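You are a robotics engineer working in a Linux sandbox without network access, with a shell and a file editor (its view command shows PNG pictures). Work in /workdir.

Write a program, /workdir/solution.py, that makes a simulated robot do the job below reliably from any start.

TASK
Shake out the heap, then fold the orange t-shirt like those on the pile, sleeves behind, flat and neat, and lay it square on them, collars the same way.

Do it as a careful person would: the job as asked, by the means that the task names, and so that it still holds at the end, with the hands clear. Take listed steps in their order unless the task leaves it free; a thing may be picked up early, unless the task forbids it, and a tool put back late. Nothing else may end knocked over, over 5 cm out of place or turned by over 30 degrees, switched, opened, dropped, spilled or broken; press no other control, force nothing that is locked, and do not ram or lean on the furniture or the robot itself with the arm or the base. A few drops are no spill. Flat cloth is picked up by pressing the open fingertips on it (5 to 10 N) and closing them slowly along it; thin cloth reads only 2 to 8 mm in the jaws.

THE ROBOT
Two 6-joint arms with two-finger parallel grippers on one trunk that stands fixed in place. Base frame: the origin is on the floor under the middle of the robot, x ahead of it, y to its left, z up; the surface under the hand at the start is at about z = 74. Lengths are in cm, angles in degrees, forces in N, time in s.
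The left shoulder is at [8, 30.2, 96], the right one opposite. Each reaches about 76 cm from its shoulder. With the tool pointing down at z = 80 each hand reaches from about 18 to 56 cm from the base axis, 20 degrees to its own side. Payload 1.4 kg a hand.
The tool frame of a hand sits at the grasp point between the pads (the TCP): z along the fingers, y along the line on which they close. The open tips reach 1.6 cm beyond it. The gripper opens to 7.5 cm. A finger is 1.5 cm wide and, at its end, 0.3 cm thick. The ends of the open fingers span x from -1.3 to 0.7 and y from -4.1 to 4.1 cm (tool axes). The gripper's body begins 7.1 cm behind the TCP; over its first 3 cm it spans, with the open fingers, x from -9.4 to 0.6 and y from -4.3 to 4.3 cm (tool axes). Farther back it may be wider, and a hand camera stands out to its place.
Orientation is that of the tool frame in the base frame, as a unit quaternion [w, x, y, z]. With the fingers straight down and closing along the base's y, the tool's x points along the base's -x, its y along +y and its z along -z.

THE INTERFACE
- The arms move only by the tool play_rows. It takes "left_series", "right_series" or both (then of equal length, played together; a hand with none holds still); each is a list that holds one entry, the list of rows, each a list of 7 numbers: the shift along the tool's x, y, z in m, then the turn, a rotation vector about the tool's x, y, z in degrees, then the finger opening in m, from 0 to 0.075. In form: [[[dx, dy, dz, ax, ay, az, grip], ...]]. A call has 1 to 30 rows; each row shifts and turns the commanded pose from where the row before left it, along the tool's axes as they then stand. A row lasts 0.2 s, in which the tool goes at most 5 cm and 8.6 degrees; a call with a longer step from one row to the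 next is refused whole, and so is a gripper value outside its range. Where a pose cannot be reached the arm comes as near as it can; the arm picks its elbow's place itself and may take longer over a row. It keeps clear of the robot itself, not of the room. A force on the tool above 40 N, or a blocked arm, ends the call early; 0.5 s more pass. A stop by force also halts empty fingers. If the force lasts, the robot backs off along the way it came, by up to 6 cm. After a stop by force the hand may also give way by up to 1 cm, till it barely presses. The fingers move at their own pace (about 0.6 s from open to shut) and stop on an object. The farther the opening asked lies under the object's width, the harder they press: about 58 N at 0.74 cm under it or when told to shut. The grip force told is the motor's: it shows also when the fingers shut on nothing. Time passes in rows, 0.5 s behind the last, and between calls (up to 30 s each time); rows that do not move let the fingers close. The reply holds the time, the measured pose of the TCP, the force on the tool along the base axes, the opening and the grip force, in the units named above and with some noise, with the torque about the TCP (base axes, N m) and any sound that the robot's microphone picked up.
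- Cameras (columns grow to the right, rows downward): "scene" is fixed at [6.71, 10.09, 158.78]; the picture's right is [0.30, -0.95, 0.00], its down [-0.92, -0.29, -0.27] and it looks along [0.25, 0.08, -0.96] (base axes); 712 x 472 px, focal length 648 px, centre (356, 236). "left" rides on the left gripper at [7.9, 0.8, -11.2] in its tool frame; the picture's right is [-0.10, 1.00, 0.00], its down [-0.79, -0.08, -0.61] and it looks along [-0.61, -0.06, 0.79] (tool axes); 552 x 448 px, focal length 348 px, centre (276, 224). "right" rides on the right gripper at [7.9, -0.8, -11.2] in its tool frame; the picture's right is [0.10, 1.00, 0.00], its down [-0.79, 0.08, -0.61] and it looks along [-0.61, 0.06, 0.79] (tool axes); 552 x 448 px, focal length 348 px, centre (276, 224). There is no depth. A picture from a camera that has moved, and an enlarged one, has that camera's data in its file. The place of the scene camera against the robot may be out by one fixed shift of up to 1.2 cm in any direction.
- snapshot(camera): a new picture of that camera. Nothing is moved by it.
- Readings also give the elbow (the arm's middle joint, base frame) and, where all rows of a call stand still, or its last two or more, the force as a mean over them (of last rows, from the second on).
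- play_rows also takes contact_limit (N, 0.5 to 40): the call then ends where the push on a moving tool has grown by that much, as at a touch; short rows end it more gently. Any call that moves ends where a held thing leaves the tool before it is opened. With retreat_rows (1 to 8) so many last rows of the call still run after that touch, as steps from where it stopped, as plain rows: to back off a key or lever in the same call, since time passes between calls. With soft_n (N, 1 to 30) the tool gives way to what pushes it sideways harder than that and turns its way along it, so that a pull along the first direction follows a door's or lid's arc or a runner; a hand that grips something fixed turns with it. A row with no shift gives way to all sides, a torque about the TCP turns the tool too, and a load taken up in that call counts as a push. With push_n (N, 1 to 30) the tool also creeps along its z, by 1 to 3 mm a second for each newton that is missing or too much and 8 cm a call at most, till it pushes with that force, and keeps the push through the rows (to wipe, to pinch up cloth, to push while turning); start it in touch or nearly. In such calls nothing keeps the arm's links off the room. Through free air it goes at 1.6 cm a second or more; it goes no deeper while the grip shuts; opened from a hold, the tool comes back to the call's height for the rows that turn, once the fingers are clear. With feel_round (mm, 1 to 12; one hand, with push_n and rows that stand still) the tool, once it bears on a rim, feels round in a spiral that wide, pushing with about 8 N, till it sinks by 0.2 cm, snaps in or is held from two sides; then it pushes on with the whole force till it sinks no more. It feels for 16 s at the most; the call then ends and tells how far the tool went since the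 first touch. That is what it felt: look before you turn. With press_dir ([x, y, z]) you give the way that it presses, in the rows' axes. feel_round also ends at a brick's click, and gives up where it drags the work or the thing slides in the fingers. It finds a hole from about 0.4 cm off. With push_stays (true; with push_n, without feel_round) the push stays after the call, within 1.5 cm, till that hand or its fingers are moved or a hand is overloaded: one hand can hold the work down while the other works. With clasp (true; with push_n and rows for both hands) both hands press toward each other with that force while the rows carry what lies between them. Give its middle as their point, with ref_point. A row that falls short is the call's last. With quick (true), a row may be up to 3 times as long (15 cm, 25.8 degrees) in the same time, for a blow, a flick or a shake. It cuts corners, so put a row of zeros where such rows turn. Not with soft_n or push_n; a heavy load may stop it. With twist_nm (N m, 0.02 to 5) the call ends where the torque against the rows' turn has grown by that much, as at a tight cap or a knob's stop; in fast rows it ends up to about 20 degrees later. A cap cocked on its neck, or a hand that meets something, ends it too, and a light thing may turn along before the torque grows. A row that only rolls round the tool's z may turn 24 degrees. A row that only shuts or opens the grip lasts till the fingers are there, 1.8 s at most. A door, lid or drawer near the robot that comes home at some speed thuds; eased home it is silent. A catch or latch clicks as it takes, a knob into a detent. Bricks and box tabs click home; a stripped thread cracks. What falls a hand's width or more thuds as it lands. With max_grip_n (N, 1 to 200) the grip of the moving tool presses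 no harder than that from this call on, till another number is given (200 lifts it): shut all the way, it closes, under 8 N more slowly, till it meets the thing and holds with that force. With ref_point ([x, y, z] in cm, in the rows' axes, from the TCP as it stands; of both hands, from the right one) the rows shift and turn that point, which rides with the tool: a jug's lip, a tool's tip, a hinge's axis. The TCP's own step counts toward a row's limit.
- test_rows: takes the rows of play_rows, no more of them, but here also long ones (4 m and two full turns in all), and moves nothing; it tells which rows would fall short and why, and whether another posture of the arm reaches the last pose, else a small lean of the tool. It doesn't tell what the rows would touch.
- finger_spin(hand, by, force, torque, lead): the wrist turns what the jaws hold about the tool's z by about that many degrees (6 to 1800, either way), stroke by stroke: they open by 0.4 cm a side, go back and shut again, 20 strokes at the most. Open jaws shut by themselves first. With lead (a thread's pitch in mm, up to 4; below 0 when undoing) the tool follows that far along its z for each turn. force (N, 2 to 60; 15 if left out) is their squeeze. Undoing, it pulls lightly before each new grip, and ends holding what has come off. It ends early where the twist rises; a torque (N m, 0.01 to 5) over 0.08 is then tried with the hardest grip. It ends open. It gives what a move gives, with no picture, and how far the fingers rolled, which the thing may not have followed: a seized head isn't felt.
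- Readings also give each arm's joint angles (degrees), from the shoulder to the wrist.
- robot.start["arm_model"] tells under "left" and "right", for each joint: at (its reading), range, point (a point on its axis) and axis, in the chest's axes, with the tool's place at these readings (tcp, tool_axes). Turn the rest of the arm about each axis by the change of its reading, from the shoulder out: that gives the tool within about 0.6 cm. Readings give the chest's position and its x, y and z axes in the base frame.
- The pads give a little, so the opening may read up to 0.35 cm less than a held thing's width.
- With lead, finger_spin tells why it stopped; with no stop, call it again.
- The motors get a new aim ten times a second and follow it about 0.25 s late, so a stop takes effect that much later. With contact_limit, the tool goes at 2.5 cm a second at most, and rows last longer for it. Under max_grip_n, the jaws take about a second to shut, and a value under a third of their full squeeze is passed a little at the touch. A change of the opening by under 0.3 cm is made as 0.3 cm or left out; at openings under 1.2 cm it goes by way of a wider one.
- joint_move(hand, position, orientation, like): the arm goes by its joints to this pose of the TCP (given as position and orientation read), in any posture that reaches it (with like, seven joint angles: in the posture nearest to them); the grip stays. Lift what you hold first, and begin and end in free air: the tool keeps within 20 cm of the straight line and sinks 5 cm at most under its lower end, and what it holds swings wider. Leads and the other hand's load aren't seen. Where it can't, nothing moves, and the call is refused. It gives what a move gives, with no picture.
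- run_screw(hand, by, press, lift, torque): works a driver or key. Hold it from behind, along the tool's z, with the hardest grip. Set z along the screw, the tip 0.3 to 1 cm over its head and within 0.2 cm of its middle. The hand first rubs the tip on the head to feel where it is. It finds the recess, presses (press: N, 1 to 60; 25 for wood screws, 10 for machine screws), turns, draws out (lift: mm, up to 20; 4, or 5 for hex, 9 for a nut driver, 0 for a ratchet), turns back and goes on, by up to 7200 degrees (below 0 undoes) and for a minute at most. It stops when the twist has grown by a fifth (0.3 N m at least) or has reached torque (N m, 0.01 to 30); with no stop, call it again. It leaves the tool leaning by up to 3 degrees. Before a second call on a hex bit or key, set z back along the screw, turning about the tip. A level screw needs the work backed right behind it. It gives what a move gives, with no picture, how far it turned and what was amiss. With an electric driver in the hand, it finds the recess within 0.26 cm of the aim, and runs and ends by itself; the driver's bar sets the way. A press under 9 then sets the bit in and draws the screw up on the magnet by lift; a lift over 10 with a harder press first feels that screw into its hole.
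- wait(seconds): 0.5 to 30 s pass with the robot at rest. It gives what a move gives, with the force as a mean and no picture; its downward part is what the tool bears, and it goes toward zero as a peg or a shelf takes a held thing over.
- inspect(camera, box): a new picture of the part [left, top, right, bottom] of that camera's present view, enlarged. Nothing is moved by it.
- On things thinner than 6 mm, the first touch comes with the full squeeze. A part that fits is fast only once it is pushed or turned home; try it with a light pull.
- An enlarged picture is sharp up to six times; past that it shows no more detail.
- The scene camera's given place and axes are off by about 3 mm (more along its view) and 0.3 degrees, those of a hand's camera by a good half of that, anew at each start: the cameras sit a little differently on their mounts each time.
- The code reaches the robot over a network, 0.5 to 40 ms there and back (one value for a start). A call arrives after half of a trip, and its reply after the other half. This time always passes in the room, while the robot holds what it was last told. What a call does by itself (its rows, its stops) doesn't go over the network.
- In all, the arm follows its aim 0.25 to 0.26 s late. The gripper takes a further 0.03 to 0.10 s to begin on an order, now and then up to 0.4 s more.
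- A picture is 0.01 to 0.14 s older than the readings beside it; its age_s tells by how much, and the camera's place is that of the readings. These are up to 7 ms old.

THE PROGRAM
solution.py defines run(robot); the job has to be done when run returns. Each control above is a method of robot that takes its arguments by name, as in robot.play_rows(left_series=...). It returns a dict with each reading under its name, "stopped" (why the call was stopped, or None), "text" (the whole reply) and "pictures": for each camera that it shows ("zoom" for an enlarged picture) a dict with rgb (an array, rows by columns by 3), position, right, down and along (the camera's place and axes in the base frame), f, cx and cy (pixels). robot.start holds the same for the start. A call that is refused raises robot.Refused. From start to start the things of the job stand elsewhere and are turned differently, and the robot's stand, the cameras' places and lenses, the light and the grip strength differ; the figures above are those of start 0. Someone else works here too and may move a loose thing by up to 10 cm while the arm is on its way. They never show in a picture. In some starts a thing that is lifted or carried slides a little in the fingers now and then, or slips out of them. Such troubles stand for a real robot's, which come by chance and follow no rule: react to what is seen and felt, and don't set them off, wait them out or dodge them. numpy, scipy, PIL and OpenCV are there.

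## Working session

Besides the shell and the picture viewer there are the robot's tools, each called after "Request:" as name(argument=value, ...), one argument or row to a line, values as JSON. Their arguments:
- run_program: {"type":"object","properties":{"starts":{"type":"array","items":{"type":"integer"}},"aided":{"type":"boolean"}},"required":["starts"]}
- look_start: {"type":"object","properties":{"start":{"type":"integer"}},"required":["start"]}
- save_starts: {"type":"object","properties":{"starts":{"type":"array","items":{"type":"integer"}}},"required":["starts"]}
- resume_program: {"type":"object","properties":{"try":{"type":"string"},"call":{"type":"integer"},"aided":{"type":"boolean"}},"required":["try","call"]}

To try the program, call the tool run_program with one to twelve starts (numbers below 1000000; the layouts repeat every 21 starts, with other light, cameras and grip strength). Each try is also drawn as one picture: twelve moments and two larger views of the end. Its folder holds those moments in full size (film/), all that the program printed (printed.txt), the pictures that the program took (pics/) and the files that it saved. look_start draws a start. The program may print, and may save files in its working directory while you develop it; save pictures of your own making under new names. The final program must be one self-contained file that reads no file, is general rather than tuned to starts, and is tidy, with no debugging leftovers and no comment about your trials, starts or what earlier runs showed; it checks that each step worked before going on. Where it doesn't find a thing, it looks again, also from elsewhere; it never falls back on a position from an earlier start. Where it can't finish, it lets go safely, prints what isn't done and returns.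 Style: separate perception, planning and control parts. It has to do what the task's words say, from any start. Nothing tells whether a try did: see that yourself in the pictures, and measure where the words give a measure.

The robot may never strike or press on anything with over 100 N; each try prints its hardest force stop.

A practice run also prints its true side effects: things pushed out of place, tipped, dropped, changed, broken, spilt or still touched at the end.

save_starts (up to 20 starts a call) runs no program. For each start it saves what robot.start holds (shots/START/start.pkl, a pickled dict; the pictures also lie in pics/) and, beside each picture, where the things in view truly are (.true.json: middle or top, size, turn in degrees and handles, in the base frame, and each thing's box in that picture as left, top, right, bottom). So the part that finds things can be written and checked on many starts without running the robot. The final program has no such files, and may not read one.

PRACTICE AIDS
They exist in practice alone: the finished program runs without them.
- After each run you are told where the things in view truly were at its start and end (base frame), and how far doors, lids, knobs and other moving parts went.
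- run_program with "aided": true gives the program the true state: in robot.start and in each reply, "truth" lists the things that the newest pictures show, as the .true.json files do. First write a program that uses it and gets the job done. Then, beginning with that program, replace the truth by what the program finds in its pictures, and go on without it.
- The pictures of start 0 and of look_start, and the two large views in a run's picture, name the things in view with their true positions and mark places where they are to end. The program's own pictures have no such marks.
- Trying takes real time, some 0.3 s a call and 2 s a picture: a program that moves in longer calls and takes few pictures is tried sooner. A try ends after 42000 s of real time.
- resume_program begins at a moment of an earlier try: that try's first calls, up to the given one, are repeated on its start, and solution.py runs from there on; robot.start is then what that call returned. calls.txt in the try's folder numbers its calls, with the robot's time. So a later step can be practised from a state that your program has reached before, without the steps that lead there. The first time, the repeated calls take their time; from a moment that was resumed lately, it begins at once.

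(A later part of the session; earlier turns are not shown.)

```bash
cd /workdir && cat src/d_planning.py
```

```text
# ------------------------------------------------------------------ planning

OPEN = 0.075
PRESS = 7.0
PUSH_HEIGHT = TABLE + 0.2
SLIDING_RADIUS = 19.0
PINCH_REACH = 57.5
HAND_CAMERA = {side: (vec(7.9, 0.8 * sign, -11.2), np.array([[-0.1 * sign, 1, 0], [-0.79, -0.08 * sign, -0.61],
                                                             [-0.61, -0.06 * sign, 0.79]])) for side, sign in SIGN.items()}
SHUT_TIP = np.array([[x, y, TIP] for x in (0.7, -1.3) for y in (0.3, -0.3)])
FINGER_FLANKS = np.array([[x, y, -3.0] for x in (0.7, -2.3) for y in (1.8, -1.8)])

Pinch = namedtuple("Pinch", "spot closing slack yaw", defaults=(90.0, None))
Pinch.__doc__ = "Where to pinch, the line to close along and its leeway, and the tool's preferred yaw."


class Path:
    """A way for one hand, built piece by piece; the n-th pieces of two hands' paths are played together."""

    PARTS = np.linspace(0, 1, 17)[1:, None]

    def __init__(self, side, point, frame, grip):
        self.side = side
        self.points, self.frames, self.grips, self.rows = point[None], frame[None], vec(grip), vec(0)

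    @property
    def end(self):
        return self.points[-1]

    def _extend(self, points, frames, grip, rows):
        count = len(self.PARTS)
        self.points, self.frames = np.concatenate([self.points, points]), np.concatenate([self.frames, frames])
        self.grips = np.append(self.grips, np.full(count, self.grips[-1] if grip is None else grip))
        self.rows = np.append(self.rows, np.full(count, rows / count))
        return self

    def line(self, point, frame=None, grip=None, rows=0, fit=True):
        """Go straight, in at least this many rows; with fit, the tool is turned where the arm's limits call for it."""
        start, point = self.frames[-1], np.asarray(point, float)
        frame = start if frame is None else frame
        spin = Rotation.from_matrix(start.T @ (fit_frame(self.side, point, frame) if fit else frame)).as_rotvec()
        points = self.end + self.PARTS * (point - self.end)
        frames = start @ Rotation.from_rotvec(self.PARTS * spin).as_matrix()
        return self._extend(points, fit_frames(self.side, points, frames) if fit else frames, grip, rows)

    def swing(self, point, frame, grip=None):
        """Go by turning each joint evenly, no lower than the lower end."""
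        first, _ = solve_arm(self.side, self.end, self.frames[-1])
        last, _ = solve_arm(self.side, point, fit_frame(self.side, point, frame))
        chain, frames = arm_chain(self.side, first + self.PARTS * (last - first))
        points = chain[:, -1] + (1 - self.PARTS) * (self.end - arm_chain(self.side, first)[0][-1])
        points[:, 2] = np.maximum(points[:, 2], min(self.end[2], point[2]))
        return self._extend(points, fit_frames(self.side, points, frames), grip, 0)

    def rise(self, height):
        return self.line(self.end + max(0, height - self.end[2]) * UP, fit=False)

    def stay(self, rows, grip=None):
        """Hold still; while the fingers move the hand creeps up, as rows at rest would wait for them."""
        return self.line(self.end + (0 if grip is None else 0.15 * rows) * UP, None, grip, rows, False)


def sample_paths(paths, speed, turn_rate):
    """Cut paths into rows of at most this length and turn: for each hand a list of (point, frame, grip)."""
    effort = np.zeros(max(len(path.points) for path in paths))
    for path in paths:
        steps = np.max([norm(np.diff(path.points, axis=0)) / speed, path.rows[1:],
                        angle_between(path.frames[1:], path.frames[:-1]) / turn_rate], 0)
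        effort[1:len(steps) + 1] = np.maximum(effort[1:len(steps) + 1], steps)
    clock = np.cumsum(effort + 1e-6)
    ticks = np.linspace(clock[0], clock[-1], max(1, int(np.ceil(clock[-1] - 0.02))) + 1)[1:]
    poses = {}
    for path in paths:
        index = np.minimum(np.interp(ticks, clock, np.arange(len(clock))), len(path.points) - 1)
        low = np.minimum(index.astype(int), len(path.points) - 2)
        part = (index - low)[:, None]
        spin = Rotation.from_matrix(np.swapaxes(path.frames[low], 1, 2) @ path.frames[low + 1]).as_rotvec()
        poses[path.side] = list(zip(path.points[low] + part * (path.points[low + 1] - path.points[low]),
                                    path.frames[low] @ Rotation.from_rotvec(part * spin).as_matrix(),
                                    path.grips[np.round(index).astype(int)]))
    return poses


def leaning(side, point):
    """The most upright tool frame that reaches a point."""
    tilt = np.arange(-25, 125, 2.5)
    frames = tool_frame(heading_of(side, point), 90 - tilt)
    short = np.maximum(2 - margins(side, np.tile(point, (len(tilt), 1)), frames).min(-1), 0)
    return frames[(np.abs(tilt) + 30 * short).argmin()]


def parked(side):
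    """A pose that leaves the scene camera's view of the table free."""
    point = at_height(shoulder(side)[:2] + 26 * towards(62 * SIGN[side]), 100)
    return point, leaning(side, point)


def way(side, *points):
    """Poses for one hand through these points, its tool as upright as it can be."""
    return {side: [(point, leaning(side, point)) for point in points]}


class Ridge(namedtuple("Ridge", "half twists", defaults=((0.0, 0.0),))):
    """The line of cloth between the hands: half its length, and each tool's yaw against the way that it faces."""

    def wider(self, by):
        return self._replace(half=self.half + by / 2)

    def options(self, side, point, heading, tilt, before):
        """Poses at a point, tilted forward about this far, in which the hand is clear of the cloth that hangs from it."""
        forward, outward, twist = (grid.ravel() for grid in np.meshgrid(np.arange(-60, 131, 5), np.arange(-48, 49, 8), (-20, 0, 20)))
        frames = turn(1, -forward) @ turn(0, SIGN[side] * outward) @ tool_frame(self.twists[SIDES.index(side)] + twist, 90)
        hull = np.delete(HAND_HULL, (1, 2), 0)
        u, v, z = np.moveaxis(in_tool(np.zeros(3), frames, hull[:, :3]), -1, 0)
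        fouling = 0.7 - (np.sqrt(u ** 2 + np.maximum(SIGN[side] * v, 0) ** 2 + np.maximum(z, 0) ** 2) - hull[:, 3]).min(-1)
        frames = turn(2, heading) @ frames
        points = point - TIP * (frames[:, :, 2] + UP)
        cost = (np.hypot(forward - tilt, outward) + 0.2 * np.maximum(outward - 8, 0) + 0.6 * np.abs(twist) + 10 * np.maximum(fouling, 0)
                + 30 * np.maximum(2 - margins(side, points, frames).min(-1), 0))
        if before:
            cost += 0.01 * angle_between(frames, before[-1][1]) ** 2
        best = cost.argsort()[:30]
        return points[best], frames[best], cost[best]

    def way(self, place, steps):
        """Poses for both hands through steps (u, height[, forward tilt[, right hand higher by]]) along a place's axis."""
        poses = {side: [] for side in SIDES}
        for step in steps:
            u, height, tilt, slope = (*step, 0.0, 0.0)[:4]
            half = np.sqrt(self.half ** 2 - slope ** 2 / 4)
            chosen, _ = apart({side: self.options(side, at_height(place.spot(u, sign * half), height - sign * slope / 2),
                                                  place.heading, tilt, poses[side]) for side, sign in SIGN.items()})
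            for side in SIDES:
                poses[side].append(chosen[side])
        return poses


def apart(options, lifted=()):
    """The cheapest pair of the hands' (points, frames, costs) that keeps the arms apart, also with some hands lifted; and their gap."""
    (left, left_frames, left_cost), (right, right_frames, right_cost) = options[LEFT], options[RIGHT]
    gap = np.min([clearance((left[:, None] + lift * (LEFT in lifted) * UP, left_frames[:, None]),
                            (right[None] + lift * (RIGHT in lifted) * UP, right_frames[None])) for lift in {0, 8 * bool(lifted)}], 0)
    cost = left_cost[:, None] + right_cost + 30 * np.maximum(0, 3.5 - gap)
    i, j = np.unravel_index(cost.argmin(), cost.shape)
    return {LEFT: (left[i], left_frames[i]), RIGHT: (right[j], right_frames[j])}, gap[i, j]


def viewpoint(side, spots, other):
    """The pose from which the hand's camera sees most of these spots steeply, past the fingers and without glare."""
    radius, swing, height, tilt, twist = (grid.ravel() for grid in np.meshgrid(
        np.arange(22, 50, 5), np.arange(-45, 46, 11.25), (97, 103, 109), (-8, 0, 10, 20, 30), np.arange(-100, 101, 25)))
    heading = heading_of(side, spots.mean(0)) + swing
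    points = shoulder(side) * vec(1, 1, 0) + np.column_stack([(radius * towards(heading)).T, height])
    frames = turn(2, heading) @ turn(1, -tilt) @ tool_frame(twist, 90)
    good = reachable(side, points, frames)
    points, frames, twist = points[good], frames[good], twist[good]
    mount, axes = HAND_CAMERA[side]
    rays = at_height(spots, TABLE + 2) - in_tool(points, frames, mount[None])
    right, down, along = np.moveaxis(rays @ frames @ axes.T, -1, 0)
    right, down = np.abs(right) / np.maximum(along, 0.1), down / np.maximum(along, 0.1)
    free = (right < 0.7) & (down > -0.56) & (down < 0.28) & (right > 0.08 + 0.6 * (down + 0.17))
    score = (free * ramp(-unit(rays)[..., 2], 0.5, 0.8) * (1 - 0.6 * glare(rays))).mean(1) - 0.0005 * np.abs(twist)
    best = score.argsort()[::-1][:200]
    poses = {side: (points[best], frames[best]), OTHER[side]: other[:2]}
    best = best[(clearance(poses[LEFT], poses[RIGHT]) > 5).argmax()]
    return points[best], frames[best]


def pinch_options(side, pinch):
    """Poses with the open fingertips on the table round the spot, and what each costs; the best come first."""
    heading = heading_of(side, pinch.spot)
    yaw, pitch = (grid.ravel() for grid in np.meshgrid(heading + np.arange(-115, 116, 10), np.arange(45, 121, 7.5)))
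    twist = np.abs(wrap(2 * (yaw - pinch.closing - 90)) / 2)
    frames = tool_frame(yaw, pitch)
    points = at_height(pinch.spot, TABLE) - TIP * frames[:, :, 2]
    good = reachable(side, points - UP, frames) & reachable(side, points + 5 * UP, frames) & (twist <= pinch.slack + 5)
    cost = twist * min(1, 30 / pinch.slack) + 0.6 * np.abs(pitch - 90) + 0.1 * np.abs(wrap(yaw - heading))
    if pinch.yaw is not None:
        cost += np.maximum(0, np.abs(wrap(yaw - pinch.yaw)) - 20)
    best = [k for k in cost.argsort() if good[k]][:60]
    if not best or radius_of(side, pinch.spot) > PINCH_REACH + 3:
        raise Trouble("the cloth lies out of reach")
    return points[best], frames[best], cost[best]


def plan_pinches(pinches, resting):
    """Poses for one or two pinches at once that keep the arms apart; a hand without one stays at its resting pose."""
    options = {side: pinch_options(side, pinches[side]) if side in pinches
               else (resting[side][0][None], resting[side][1][None], vec(0)) for side in SIDES}
    chosen, gap = apart(options, pinches)
    if gap < 1:
        raise Trouble("the arms would meet")
    return {side: chosen[side] for side in pinches}


def after_push(origin, heading, push):
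    """Where pushes (place on the edge, inward normal and travel, in the pile's axes) take a pile that slides evenly."""
    spot, normal, travel = push[..., :2], push[..., 2:4], push[..., 4]
    lever = spot[..., 0] * normal[..., 1] - spot[..., 1] * normal[..., 0]
    shift = travel / (1 + (lever / SLIDING_RADIUS) ** 2)
    angle = np.degrees(shift * lever / SLIDING_RADIUS ** 2)
    return origin + (shift * np.sinc(angle / 360))[..., None] * turned(normal, heading + angle / 2), heading + angle


def push_cost(origin, heading, push):
    """How awkward these pushes are for the right arm."""
    cost = 1.5 + 0.03 * push[..., 4]
    for part in (0, 1):
        centre, angle = after_push(origin, heading, push * (1, 1, 1, 1, part))
        normal = turned(push[..., 2:4], angle)
        spot = centre + turned(push[..., :2], angle) - 4 * (1 - part) * normal
        outward = (unit(spot - shoulder(RIGHT)[:2]) * normal).sum(-1)
        radius = radius_of(RIGHT, spot)
        excess = np.max([radius - np.interp(outward, (-0.8, -0.1), (54, 58)), 19 - radius, 21 - spot[..., 0]], 0)
        cost = cost + 0.5 * np.maximum(excess, 0) ** 2
    return cost


def lay_strain(origin, heading):
    """How far the arms would have to overreach to lay the shirt on a pile at these places, or it crowds the work."""
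    def spot(u, v):
        return origin + turned(vec(u, v), heading)

    near_right, near_left, root = spot(-17, -14.3), spot(-17, 15.5), shoulder(RIGHT)[:2]
    beside_arm = ((near_right - root) * turned(unit(spot(10, -14.3) - root), 90)).sum(-1)
    excess = np.stack([radius_of(LEFT, near_right) - np.interp(heading, (-45, -20), (62, 57)), 24 - near_right[..., 0],
                       radius_of(RIGHT, spot(10, 15)) - 70, radius_of(RIGHT, near_left) - 50, near_left[..., 1] - 1,
                       12 - beside_arm])
    return (np.maximum(excess, 0) ** 2).sum(0) / 6


def plan_push(pile, misfit):
    """The first of up to three pushes that lower the misfit of the pile's place most cheaply; None if none pays."""
    pushes = np.array([[*(BOARD_SIZE / 2 * (part * np.abs(normal[::-1]) - normal)), *normal, travel]
                       for normal in np.array([(1, 0), (-1, 0), (0, 1), (0, -1)]) for part in np.linspace(-0.84, 0.84, 9)
                       for travel in (2, 3.5, *range(5, 36, 2))])
    origin, heading, spent, first = pile.origin[None], vec(pile.heading), vec(0), None
    least, best = misfit(origin, heading)[0], None
    for _ in range(3):
        spent = (spent[:, None] + push_cost(origin[:, None], heading[:, None], pushes)).ravel()
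        origin, heading = after_push(origin[:, None], heading[:, None], pushes)
        origin, heading = origin.reshape(-1, 2), heading.ravel()
        first = np.arange(len(pushes)) if first is None else np.repeat(first, len(pushes))
        left_over = misfit(origin, heading)
        if (spent + left_over).min() < least:
            least, best = (spent + left_over).min(), pushes[first[(spent + left_over).argmin()]]
        keep = (spent + 0.5 * np.sqrt(left_over)).argsort()[:150]
        origin, heading, spent, first = origin[keep], heading[keep], spent[keep], first[keep]
    return best


def push_poses(pile, push):
    """Steadily turning poses in which the shut fingertips lead along a push, low on the board's edge."""
    yaw, ahead, across = (grid.ravel() for grid in np.meshgrid(np.arange(-180, 180, 10), *[np.arange(-48, 49, 6)] * 2))
    frames = turn(1, ahead) @ turn(0, across) @ tool_frame(yaw, 90)
    lean = np.degrees(np.arccos(-frames[:, 2, 2]))
    corners, flanks = (in_tool(np.zeros(3), frames, outline) for outline in (SHUT_TIP, FINGER_FLANKS))
    total, steps = None, []
    for part in np.linspace(0, 1, 2 + int(push[4] / 4)):
        place = Place(*after_push(pile.origin, pile.heading, push * (1, 1, 1, 1, part)))
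        inward = at_height(push[2:4] @ place.axes, 0)
        lead = np.exp(6 * corners @ inward)
        touch = (corners * lead[..., None]).sum(1) / lead.sum(1)[:, None]
        below = touch[:, 2] - corners[..., 2].min(1)
        points = at_height(place.spot(*push[:2]), PUSH_HEIGHT) - touch + below[:, None] * UP
        room = np.minimum(margins(RIGHT, points + 2 * inward, frames).min(-1),
                          margins(RIGHT, points - 4 * inward - 4 * UP, frames)[:, :-1].min(-1) + 2)
        cost = (0.1 * lean + 10 * below + 15 * np.maximum((flanks @ inward).max(-1) - touch @ inward + 0.6, 0)
                + 6 * np.maximum(3 - room, 0))
        keep = cost.argsort()[:300]
        cost, before = cost[keep], None
        if steps:
            ways = total + 0.04 * angle_between(frames[keep][:, None], steps[-1][1]) ** 2
            cost, before = cost + ways.min(1), ways.argmin(1)
        total = cost
        steps.append((points[keep], frames[keep], inward, before))
    note("push cost", total.min() / len(steps))
    k, chosen = total.argmin(), []
    for points, frames, inward, before in steps[::-1]:
        chosen.insert(0, (points[k], frames[k], inward))
        k = before[k] if before is not None else k
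    return chosen
```

```bash
cd /workdir && cat src/e_control.py
```

```text
# ------------------------------------------------------------------ control


class Arms:
    """Drives both hands and keeps track of what they were last told."""

    def __init__(self, robot):
        self.robot, self.state = robot, robot.start
        self.command = {side: (*self.pose(side), OPEN) for side in SIDES}

    def pose(self, side):
        w, x, y, z = self.state[side + "_orientation"]
        return vec(*self.state[side + "_position"]), Rotation.from_quat([x, y, z, w]).as_matrix()

    def gap(self, side):
        return self.state[side + "_finger_gap"]

    def holds(self, side):
        return self.command[side][2] == 0 and self.gap(side) > 0.07

    def path(self, side):
        return Path(side, *self.command[side])

    def play(self, poses, **options):
        """Play one row for each (point, frame, grip); a call that ends early is a Trouble."""
        for first in range(0, len(next(iter(poses.values()))), 30):
            series, before = {}, dict(self.command)
            for side, steps in poses.items():
                rows = []
                for point, frame, grip in steps[first:first + 30]:
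                    origin, axes, _ = self.command[side]
                    spin = Rotation.from_matrix(axes.T @ frame).as_rotvec(degrees=True)
                    rows.append([*map(float, axes.T @ (point - origin) / 100), *map(float, spin), round(float(grip), 4)])
                    self.command[side] = (point, frame, grip)
                series[side + "_series"] = [rows]
            note("check", self, poses, first)
            try:
                self.state = self.robot.play_rows(**series, **options)
            except self.robot.Refused as refusal:
                self.command = before
                raise Trouble(f"a move was refused: {refusal}")
            note("moved", self, poses)
            if self.state["stopped"] or "out of reach" in self.state["text"]:
                for side in poses:
                    self.command[side] = (*self.pose(side), self.command[side][2])
                raise Trouble(f"a move ended early: {self.state['stopped'] or 'out of reach'}")

    def follow(self, paths, speed=4.6):
        """Play paths together at this many cm a row."""
        if speed > 5:
            self.play(sample_paths(list(paths), speed, 2 * speed), quick=True)
        else:
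            self.play(sample_paths(list(paths), speed, 8))

    def travel(self, goals, grip=None, low=None):
        """Swing free hands to their poses, one after the other if they would meet; then straight down to low."""
        plans = []
        for late in (None, *goals):
            paths = {}
            for side in SIDES:
                path = paths[side] = self.path(side)
                path.rise(min(85, goals[side][0][2]) if side in goals else 0)
                for its_turn in (side != late, side == late):
                    path.swing(*goals[side], grip) if its_turn and side in goals else path.stay(0)
            gap = clearance(*[(paths[side].points, paths[side].frames) for side in SIDES])[len(Path.PARTS):].min()
            plans.append((gap, paths))
            if gap > 2.5:
                break
        paths = max(plans, key=lambda plan: plan[0])[1]
        if low is not None:
            for side in goals:
                paths[side].stay(0.7).line(*low[side], rows=2, fit=False)
        self.follow([paths[side] for side in goals], speed=8)

    def hover(self, pinches, opening):
        """Bring the open fingers just over the places to pinch; gives the poses at which they touch the table."""
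        poses = plan_pinches(pinches, self.command)
        self.travel({side: (point + 8 * UP, frame) for side, (point, frame) in poses.items()}, opening,
                    {side: (point + 2 * UP, frame) for side, (point, frame) in poses.items()})
        return poses

    def press_and_close(self, poses, force=PRESS):
        """Press the open fingertips on the cloth and shut them along it; tells whether each hand caught some."""
        paths = []
        for side, (point, frame) in poses.items():
            point = point - at_height(0.4 * towards(heading_of(side, point)), 0)
            path = self.path(side).line(point, frame, rows=2, fit=False)
            paths.append(path.line(*braced(side, point, frame, -force * UP), rows=3, fit=False).stay(1).stay(3, 0))
        self.follow(paths)
        return all(self.holds(side) for side in poses)

    def let_go(self, sides=SIDES):
        """Open the fingers a little, then lift them off the cloth."""
        paths = [self.path(side).stay(2, max(0.03, self.command[side][2])) for side in sides]
        self.follow([path.line(path.end + max(0, min(7, 110 - path.end[2])) * UP) for path in paths])

    def span(self):
        return norm(self.pose(LEFT)[0] - self.pose(RIGHT)[0])

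    def ridge(self, heading):
        """The ridge that the hands hold now, if it faces this way."""
        return Ridge(self.span() / 2, tuple(wrap(yaw_of(self.command[side][1]) - heading) for side in SIDES))

    def carry(self, ways, speed=4.6, rest=0):
        """Take what the hands hold through these poses, then rest some rows."""
        paths = []
        for side, poses in ways.items():
            path = self.path(side).rise(TABLE + 3)
            for pose in poses:
                path.line(*pose)
            paths.append(path.stay(rest))
        self.follow(paths, speed)

    def whip(self, ways):
        """Throw what the hands hold through these poses, one quick row for each."""
        rows = {side: [] for side in ways}
        for side, poses in ways.items():
            _, frame, grip = self.command[side]
            for point, wanted in poses:
                spin = Rotation.from_matrix(frame.T @ wanted).as_rotvec(degrees=True)
                frame = frame @ Rotation.from_rotvec(spin * min(1, 20 / max(norm(spin), 1e-6)), degrees=True).as_matrix()
                rows[side].append((point, frame, grip))
        self.play(rows, quick=True)

    def tauten(self, ridge, place, height, step):
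        """Draw the hands apart till the cloth holds them back; gives the ridge at its own length."""
        while ridge.half < 41 and 2 * ridge.half - self.span() < 2.4:
            ridge = ridge.wider(step)
            self.carry(ridge.way(place, [(0, height)]), speed=1.8)
        note("taut", 2 * ridge.half, self.span())
        return ridge.wider(-1.3 * (2 * ridge.half - self.span()))

    def _feel_table(self, point, frame):
        """Touch down with the right hand's shut fingertips; gives how far below their reading they really are."""
        point = point + (TABLE - in_tool(point, frame, SHUT_TIP)[:, 2].min()) * UP
        self.travel({RIGHT: (point + 13 * UP, frame)}, 0.0, {RIGHT: (point + 4 * UP, frame)})
        self.follow([self.path(RIGHT).line(*braced(RIGHT, point, frame, -1.5 * UP), rows=6, fit=False).stay(1)])
        sag = in_tool(*self.pose(RIGHT), SHUT_TIP)[:, 2].min() - TABLE
        note("sag", sag)
        return np.clip(sag, -0.3, 0.2)

    def push_pile(self, pile, push):
        """Push the pile by its board with the right hand, keeping the fingertips just off the table."""
        poses = push_poses(pile, push)
        point, frame, inward = poses[0]
        sag = self._feel_table(point - 4 * inward, frame)
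        ways = [(point - 2.5 * inward, frame)] + [(point + inward * min(step, 1), frame)
                                                  for step, (point, frame, inward) in enumerate(poses)]
        raised = 0.0
        for point, frame in ways:
            self.follow([self.path(RIGHT).line(point + (sag + raised) * UP, frame, rows=2, fit=False)], speed=1.8)
            note("step", raised, {RIGHT: self.pose(RIGHT)[0] - point - sag * UP})
            raised += 0.7 * np.clip(point[2] + sag - self.pose(RIGHT)[0][2], -1, 1)
        path, inward = self.path(RIGHT), poses[-1][2]
        self.follow([path.line(path.end - 3.5 * inward + 0.8 * UP, rows=2, fit=False).line(path.end - inward + 12 * UP)])


class Eyes:
    """Takes pictures, and remembers how each camera renders the table."""

    def __init__(self, robot, arms):
        self.robot, self.arms, self.wood_colours = robot, arms, {}

    def _view(self, camera, picture):
        hand = (*self.arms.pose(camera), self.arms.gap(camera)) if camera in SIDES else None
        view = View(picture, hand, self.wood_colours.get(camera))
        self.wood_colours[camera] = view.wood_colour
        note("view", camera, picture, view)
        return view

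    def look(self, *cameras):
        """A view from each camera, and a closer, darker one where part of the table is burnt out."""
        views = []
        for camera in cameras:
            view = self._view(camera, self.robot.snapshot(camera=camera)["pictures"][camera])
            views.append(view)
            box = view.burnt_box()
            if box:
                views.append(self._view(camera, self.robot.inspect(camera=camera, box=box)["pictures"]["zoom"]))
        return views

    def look_at(self, spots):
        """Views of some spots for each hand named, from a pose made for them."""
        goals = {}
        for side in spots:
            goals[side] = viewpoint(side, spots[side], goals.get(OTHER[side], self.arms.command[OTHER[side]]))
        self.arms.travel(goals, 0.0)
        return self.look(*spots)
```

```bash
cd /workdir && cat src/f_task.py; cat dev/hooks.py dev/t_k.py
```

```text
# ------------------------------------------------------------------ the job

MIDDLE = 16.0  # the y along which the shirt is spread out
WHIP = [(44, 142), (33, 143), (29, 148), (41, 145), (52, 136), (65, 134), (60, 143), (61, 141), (61, 127), (56, 116),
        (48, 106), (40, 96)]


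CROSS_FOLD = 31.2


class Job:
    def __init__(self, robot):
        self.arms = Arms(robot)
        self.eyes = Eyes(robot, self.arms)
        self.pile = self.home = self.edge = self.bench = None

    def locate_pile(self, guess=None):
        """Look over the pile, and again from elsewhere as long as it isn't seen well."""
        self.arms.travel({side: parked(side) for side in SIDES}, 0.0)
        views = self.eyes.look("scene")
        self.edge = self.edge or near_edge(views)
        searched = [Place(shoulder(RIGHT)[:2] + 40 * towards(heading), 0.0) for heading in (-5, -55, 40)]
        place = guess or searched.pop(0)
        for _ in range(5):
            spots = np.array([place.spot(u, v) for u in np.linspace(-20, 20, 7) for v in np.linspace(-17, 17, 6)])
            unseen = np.abs(cloth_vote(views, at_height(spots, TABLE + 2)[None])[0]) < 0.6
            views += self.eyes.look_at({RIGHT: np.concatenate([spots, spots[unseen], spots[unseen]])})
            self.pile, quality = find_pile(views, guess)
            note("pile", self.pile, quality)
            if quality > 0.5:
                return self.pile
            guess, place = None, self.pile if quality > 0.25 or not searched else searched.pop(0)
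        raise Trouble("the pile was not found")

    def move_pile(self, misfit):
        """Slide the pile about as long as that makes its place fit better."""
        for _ in range(5):
            push = plan_push(self.pile, misfit)
            if push is None:
                break
            expected = Place(*after_push(self.pile.origin, self.pile.heading, push))
            note("push", push, expected, misfit(*expected))
            self.arms.push_pile(self.pile, push)
            self.locate_pile(expected)
        return misfit(*self.pile)

    def off_home(self, origin, heading):
        return (norm(origin - self.home.origin) / 1.5) ** 2 + (wrap(heading - self.home.heading) / 3.5) ** 2

    def outline(self, height=TABLE + 0.6):
        return Outline(self.eyes.look("scene"), self.pile, height)

    def park(self, sides=SIDES):
        self.arms.travel({side: parked(side) for side in sides}, 0.045)

    def grasp(self, pinches, opening=0.045):
        """Pinch the cloth with one hand or both; tells whether each caught it."""
        poses = self.arms.hover(pinches, opening)
        note("hover", self, pinches)
        return self.arms.press_and_close(poses)

    def grasp_tip(self, side, outline, tip):
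        """Pinch the cloth just inside a point of its rim, and deeper inside if that catches nothing."""
        inward = outline.inward(tip)
        for inset in (2.2, 4.0):
            if self.grasp({side: Pinch(tip + inset * inward, bearing(inward))}):
                return
            self.arms.let_go([side])
        raise Trouble("the fingers caught no cloth")

    def pick_up(self):
        """Take the shirt by its rim, wherever that is within easy reach; gives the hand that holds it."""
        self.park()
        outline = self.outline(TABLE + 1.5)
        costs = {side: np.maximum(radius_of(side, outline.rim) - 48, 0) + 2 * np.maximum(self.edge + 11 - outline.rim[:, 0], 0)
                 + 3 * np.maximum(8 - self.pile.outside(outline.rim, BOARD_SIZE), 0) + 0.1 * norm(outline.rim - vec(38, 0))
                 + 3 * (side == LEFT) for side in SIDES}
        side = min(SIDES, key=lambda side: costs[side].min())
        self.grasp_tip(side, outline, outline.rim[costs[side].argmin()])
        return side

    def shake(self, side):
        """Shake the shirt out as it hangs from one hand."""
        top = vec(36, 10 - 4 * SIGN[side], 146)
        self.arms.carry(way(side, self.arms.command[side][0] + 15 * UP, top), speed=8)
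        self.arms.whip(way(side, top - 9 * UP, top, top - 9 * UP, top, top))

    def take_tail(self, holder, length):
        """Trail the hanging shirt over the table and take its lowest point with the other hand."""
        taker, trail = OTHER[holder], Place(vec(max(34, self.edge + 13), 8), 78 * SIGN[holder])
        for _ in range(3):
            reach = min(40, length - 18)
            self.arms.carry(way(holder, at_height(trail.spot(-12), min(146, TABLE + length + 12)),
                                at_height(trail.spot(reach), TABLE + max(15, length - reach - 6))), speed=6)
            outline = self.outline()
            tip = outline.tip(-trail.axes[0])
            note("tail", tip)
            if radius_of(taker, tip) < PINCH_REACH - 2 and self.pile.outside(tip, BOARD_SIZE) > 6:
                return self.grasp_tip(taker, outline, tip)
            length -= trail.local(tip)[0]
        raise Trouble("the shirt's end did not come within reach")

    def take_two_ends(self):
        """Shake the shirt out and get two of its farthest ends into the hands."""
        first = self.pick_up()
        second = OTHER[first]
        self.shake(first)
        self.take_tail(first, 60)
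        self.arms.carry({**way(second, vec(36, 10 + 8 * SIGN[second], 112)), **way(first, vec(38, 10 + 22 * SIGN[first], 104))}, speed=6)
        self.arms.let_go([first])
        self.park([first])
        self.shake(second)
        self.take_tail(second, 76)

    def hang(self, least):
        """Lift the shirt between the hands, this far apart at least, and stretch it."""
        place, ridge = Place(vec(31, MIDDLE), 0.0), Ridge(least / 2)
        self.arms.carry(ridge.way(place, [(4, 112), (0, 138)]), speed=6)
        return self.arms.tauten(ridge, place, 138, 3.6)

    def lay_away(self, ridge):
        """Lay the hanging shirt down with its lowest edge toward the robot, still holding it; gives its outline."""
        place, ridge = Place(vec(max(30, self.edge + 9), MIDDLE), 0.0), ridge.wider(-0.8)
        far, depth = 69 - place.origin[0], np.interp(2 * ridge.half, (45, 60, 70, 75), (66, 58, 51, 46))
        for _ in range(3):
            self.arms.carry(ridge.way(place, [(-2, min(146, TABLE + depth + 9))]), rest=3)
            self.arms.carry(ridge.way(place, [(1, TABLE + depth), (far - 3, TABLE + max(10, depth - 0.9 * (far - 4))), (far, 84)]))
            outline = self.outline()
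            landed = place.local(outline.tip(vec(-1, 0)))[0]
            note("landed", landed)
            if -5 < landed < 14:
                return outline
            depth -= landed - 2
        raise Trouble("the shirt's lower edge did not come within reach")

    def grasp_hem(self, corners):
        place = Place(np.mean(corners, 0), bearing(corners[0] - corners[1]) - 90)
        return self.grasp({side: Pinch(corner + vec(2.0, -1.5 * SIGN[side]) @ place.axes, place.heading + 90, 40, place.heading)
                           for side, corner in zip(SIDES, corners)})

    def find_hem(self):
        """Go from corner to corner of the shirt till the hands hold both ends of its hem; gives their distance."""
        span = self.hang(56)
        for _ in range(5):
            outline = self.lay_away(span)
            corners = outline.hem()
            if corners:
                self.arms.let_go()
                if not self.grasp_hem(corners):
                    raise Trouble("a corner of the hem was missed")
                span = self.hang(norm(corners[0] - corners[1]) - 4)
                if span < HEM_WIDTH + 1:
                    return span
            else:
                tip = outline.tip(vec(-1, 0))
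                side = LEFT if tip[1] > MIDDLE else RIGHT
                self.arms.let_go([side])
                self.grasp_tip(side, outline, tip)
                span = self.hang(42)
        raise Trouble("the hem was not found")

    def fling(self, ridge):
        """Whip the shirt out by its hem and let it land flat, collar away; gives the place of its hem."""
        place, hem = Place(vec(0, MIDDLE), 0.0), max(24, self.edge + 2)
        self.arms.carry(ridge.wider(0.6).way(place, [(56, 145)]), rest=3)
        self.arms.whip(ridge.wider(0.6).way(place, WHIP))
        self.arms.carry(ridge.way(place, [(hem + 3, 80), (hem, 77.3)]), speed=3.5)
        self.arms.let_go()
        return place.moved(hem - 1.5)

    def survey(self, place, length):
        """Views of the shirt where it lies on a place, with the hands' cameras for what the fixed one misses."""
        self.park()
        views = self.eyes.look("scene")
        spots = np.array([place.spot(u, v) for u in np.linspace(-2, length, 9) for v in np.linspace(-26, 26, 9)])
        for side in SIDES:
            unseen = sum(view.evidence(at_height(spots, TABLE)[None]).sum(0)[0] for view in views) < 0.15
            if unseen.sum() > 2:
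                views += self.eyes.look_at({side: spots[unseen]})
        return views

    def take_cross_line(self, line, width):
        """Pinch both side seams on the line along which the shirt is to be folded across, and lift it."""
        if not self.grasp({side: Pinch(line.spot(0, (width / 2 - 2.2) * SIGN[side]), line.heading, 25, line.heading + 80)
                           for side in SIDES}):
            raise Trouble("a side seam was missed")
        ridge = self.arms.ridge(line.heading).wider(-1)
        note("ridge", ridge)
        self.arms.carry(ridge.way(line, [(0, 84), (2, 104)]))
        self.arms.carry(ridge.way(self.bench, [(26, 116)]))
        return self.arms.tauten(ridge, self.bench.moved(26), 116, 1.2)

    def take_side_line(self, top):
        """Pinch all layers at both ends of the line along which the right side is to be folded, and lift them."""
        ends = {LEFT: 1.8, RIGHT: 28.6}
        if not self.grasp({side: Pinch(top.spot(ends[side], -FOLDED_SIZE[1] / 2), top.heading + 90, 20, top.heading) for side in SIDES}):
            raise Trouble("the side of the shirt was missed")
        line = top.moved(np.mean([*ends.values()]), -FOLDED_SIZE[1] / 2, 90)
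        ridge = self.arms.ridge(line.heading).wider(-0.5)
        note("ridge", ridge)
        self.arms.carry(ridge.way(line, [(0, 84), (4, 100), (6, 120)]), speed=3.5)
        return ridge
# ---- development only
import time as _time, pickle as _pickle, sys as _sys, os as _os, glob as _glob, traceback as _tb
np.set_printoptions(suppress=True, precision=1, linewidth=250)
_D = {'t': _time.time(), 'calls': 0, 'job': None, 'ck': [], 'views': [], 'truth': None}
def log(*a):
    with open('log.txt', 'a') as f: print(*a, file=f)
def _who():
    f = _sys._getframe(2); names = []
    while f and f.f_code.co_name not in ('run', 'go'):
        if f.f_code.co_name not in ('play', 'follow', '<listcomp>', '<genexpr>', '_view'): names.append(f.f_code.co_name)
        f = f.f_back
    return '<'.join(names[:3])
def _truth(r):
    out = ''
    for t in r.get('truth') or []:
        if t['name'] == 'orange t-shirt' and _os.environ.get('NOT'): pass
        elif t['name'] == 'orange t-shirt': out += f" T {t['own_corners']} neck {t['neck']} open {t['lies_open']} top {t['top_z']}"
        elif t['name'].startswith(('folded', 'shirt board')): out += f" P{t['centre'][2]:.0f} {t['centre'][:2]} {t['yaw'] + 90}"
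    return out
class Spy:
    def __init__(s, robot): s.r = robot; s.start = robot.start; s.Refused = robot.Refused
    def __getattr__(s, name):
        def call(**kw):
            _D['calls'] += 1; r = getattr(s.r, name)(**kw); _D['last'] = r
            return r
        return call
def _state(job):
    return {'command': dict(job.arms.command), 'woods': dict(job.eyes.wood_colours),
            'job': {k: (('Place', v.origin, v.heading) if isinstance(v, Place) else v) for k, v in job.__dict__.items() if k not in ('arms', 'eyes')}}
def note(kind, *a):
    if kind == 'check':
        b, poses, first = a; n = len(next(iter(poses.values()))[first:first + 30])
        for side, steps in poses.items():
            P = np.array([s[0] for s in steps[first:first + n]]); m = margins(side, P, np.array([s[1] for s in steps[first:first + n]])); m[P[:, 2] < 77.5, -1] = 0
            if m.min() < -3.5: k = m.min(1).argmin(); log('WARN reach', _who(), side, P[k], m[k].argmin(), round(m.min(), 1))
        cl = min(clearance(*[(poses[s][k] if s in poses else b.command[s])[:2] for s in SIDES]) for k in range(first, first + n))
        if cl < 2: log('WARN clearance', _who(), round(cl, 1))
    elif kind == 'moved':
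        b, poses = a; r = b.state; out = f"#{_D['calls']} [{_who()}] {_time.time() - _D['t']:.0f}s t={r['clock']}"; _D['t'] = _time.time()
        for s in poses:
            p, R = b.pose(s); out += f" | {s[0]} {p} e{p - b.command[s][0]} {angle_between(R, b.command[s][1]):.0f}d F{np.round(r[s + '_wrist_force']).astype(int)} g{b.gap(s)}"
        for l in r['text'].split('\n'):
            if l and not (l.startswith(('left_', 'right_', 'chest', 'clock')) or 'joints allow' in l): out += '\n    ! ' + l
        log(out)
        if _D['job']:
            _D['ck'].append((r['clock'], list(r['left_position']) + list(r['right_position']), _state(_D['job']))); _pickle.dump(_D['ck'], open('ck.pkl', 'wb'))
    elif kind == 'outline': pass
    elif kind == 'hover':
        log('   hover', *[f"{s[0]} {p.spot} c{p.closing:.0f}" for s, p in a[1].items()])
        if not _os.environ.get('NOHOVER'):
            a[0].eyes.look(*a[1]); _D['views'][-1]['pinches'] = {s: tuple(p) for s, p in a[1].items()}; _pickle.dump(_D['views'], open('views.pkl', 'wb'))
    elif kind == 'step':
        log('   step', round(a[0], 1), *[f"{s[0]} {e}" for s, e in a[1].items()], _truth(_D['job'].arms.robot.snapshot(camera='right')) if 0 else '')
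    elif kind == 'view':
        cam, pic, v = a; r = _D['last']
        _D['views'].append({'call': _D['calls'], 'camera': cam, 'zoom': 'zoom' in r['pictures'], 'who': _who(), 'hand': v.hand, 'wood': v.wood_colour, 'truth': r.get('truth'),
                            'poses': {s: _D['job'].arms.pose(s) for s in SIDES}, 'state': _state(_D['job'])})
        _pickle.dump(_D['views'], open('views.pkl', 'wb')); t = _truth(r)
        log(f"#{_D['calls']} see {cam}{'(zoom)' if 'zoom' in r['pictures'] else ''}{t if t != _D['truth'] else ''}"); _D['truth'] = t or _D['truth']
    else:
        log('  ', kind, *[(f'({x.origin[0]:.1f},{x.origin[1]:.1f},{x.heading:.1f})' if isinstance(x, Place) else round(float(x), 2) if isinstance(x, (float, np.floating)) else x) for x in a])
def make_job(robot, resume=None):
    job = _D['job'] = Job(Spy(robot))
    if resume:
        r = robot.start; key = np.array(list(r['left_position']) + list(r['right_position']))
        ck = [c for f in _glob.glob(f'/workdir/runs/{resume}/ck.pkl') for c in _pickle.load(open(f, 'rb'))]
        c = min(ck, key=lambda c: abs(c[0] - r['clock']) + norm(key - c[1])); log('restore', c[0], r['clock'], norm(key - c[1]))
        job.arms.command = c[2]['command']; job.eyes.wood_colours = c[2]['woods']
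        job.__dict__.update({k: (Place(*v[1:]) if isinstance(v, tuple) and v[:1] == ('Place',) else v) for k, v in c[2]['job'].items()})
    return job
def run(robot):
    try: go(robot)
    except Trouble as e: log('TROUBLE', e)
    except Exception: log('CRASH', _tb.format_exc())

def ticket(n):
    for k in range(n):
        try: _os.close(_os.open(f'/workdir/tmp/tk/{k}', _os.O_CREAT | _os.O_EXCL)); return k
        except FileExistsError: pass
    return 0
def tr(job, place, cams=('scene',)):
    job.eyes.look(*cams); t=[x for x in _D['last']['truth'] if x['name']=='orange t-shirt'][0]
    log('   LOCAL', [np.round(place.local(vec(*c)),1).tolist() for c in t['own_corners']+[t['neck']]], 'box', [np.round(place.local(vec(*c)),1).tolist() for c in t['corners']], t['lies_open'], t['top_z'])
def go(robot):
    job = make_job(robot, '038_start48'); A=job.arms
    views = job.eyes.look('scene')
    o = Outline(views, job.pile); dot = find_dot(views, vec(69,MIDDLE), TABLE+0.4)
    body, width = o.body(Place(vec(24,MIDDLE),0.0)); note('res', body, width, body.local(dot))
    job.bench = P = Place(vec(37, 33), -38.0)
    ridge = job.take_cross_line(body.moved(body.local(dot)[0]-15.0), width)
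    A.carry(ridge.wider(.5).way(P, [(33,112)]), rest=2)
    A.carry(ridge.wider(.5).way(P, [(32,108),(26,103.5),(2,81,15),(-1,77.3,25)]), speed=3.5)
    tr(job, P.moved(-1))
    A.let_go()
    views = job.survey(P, 30); o = Outline(views, job.pile); dot=find_dot(views, P.spot(14), TABLE+0.8); o.top_half(P, dot); knit_heading(views[0], P.moved(16), TABLE+.8)
    job.home = job.pile
    job.move_pile(lay_strain)
    views = job.survey(P, 30); o = Outline(views, job.pile); dot=find_dot(views, P.spot(14), TABLE+0.8); top,L=o.top_half(P, dot); h=knit_heading(views[0], P.moved(16), TABLE+.8)
    top = Place(dot, h).moved(-top.local(dot)[0]); note('top', top)
    ridge = job.take_side_line(top)
    Q = job.pile.moved(-18.3+15.2, 0, 90)
    A.carry(ridge.way(Q, [(6,120)]), speed=3.5)
    ridge = A.tauten(ridge, Q.moved(6), 120, 0.9)
    for extra, steps in [(0.8, [(15.7,110.4),(11.7,107.9),(-13.3,84.4),(-14.3,82.2)]),
                         (2.0, [(15.7,110.4,0,4),(11.7,107.9,0,4),(-11.3,86,20),(-14.3,82.2,30)])]:
        A.carry(ridge.wider(extra).way(Q, [(6,120),(-5,120)][(extra<1):]), rest=3); tr(job, job.pile)
        A.carry(ridge.wider(extra).way(Q, steps), speed=2.5); tr(job, job.pile)
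    A.let_go(); job.park(); tr(job, job.pile)
    job.locate_pile(job.pile)
    job.move_pile(job.off_home); job.park(); tr(job, job.pile)
```

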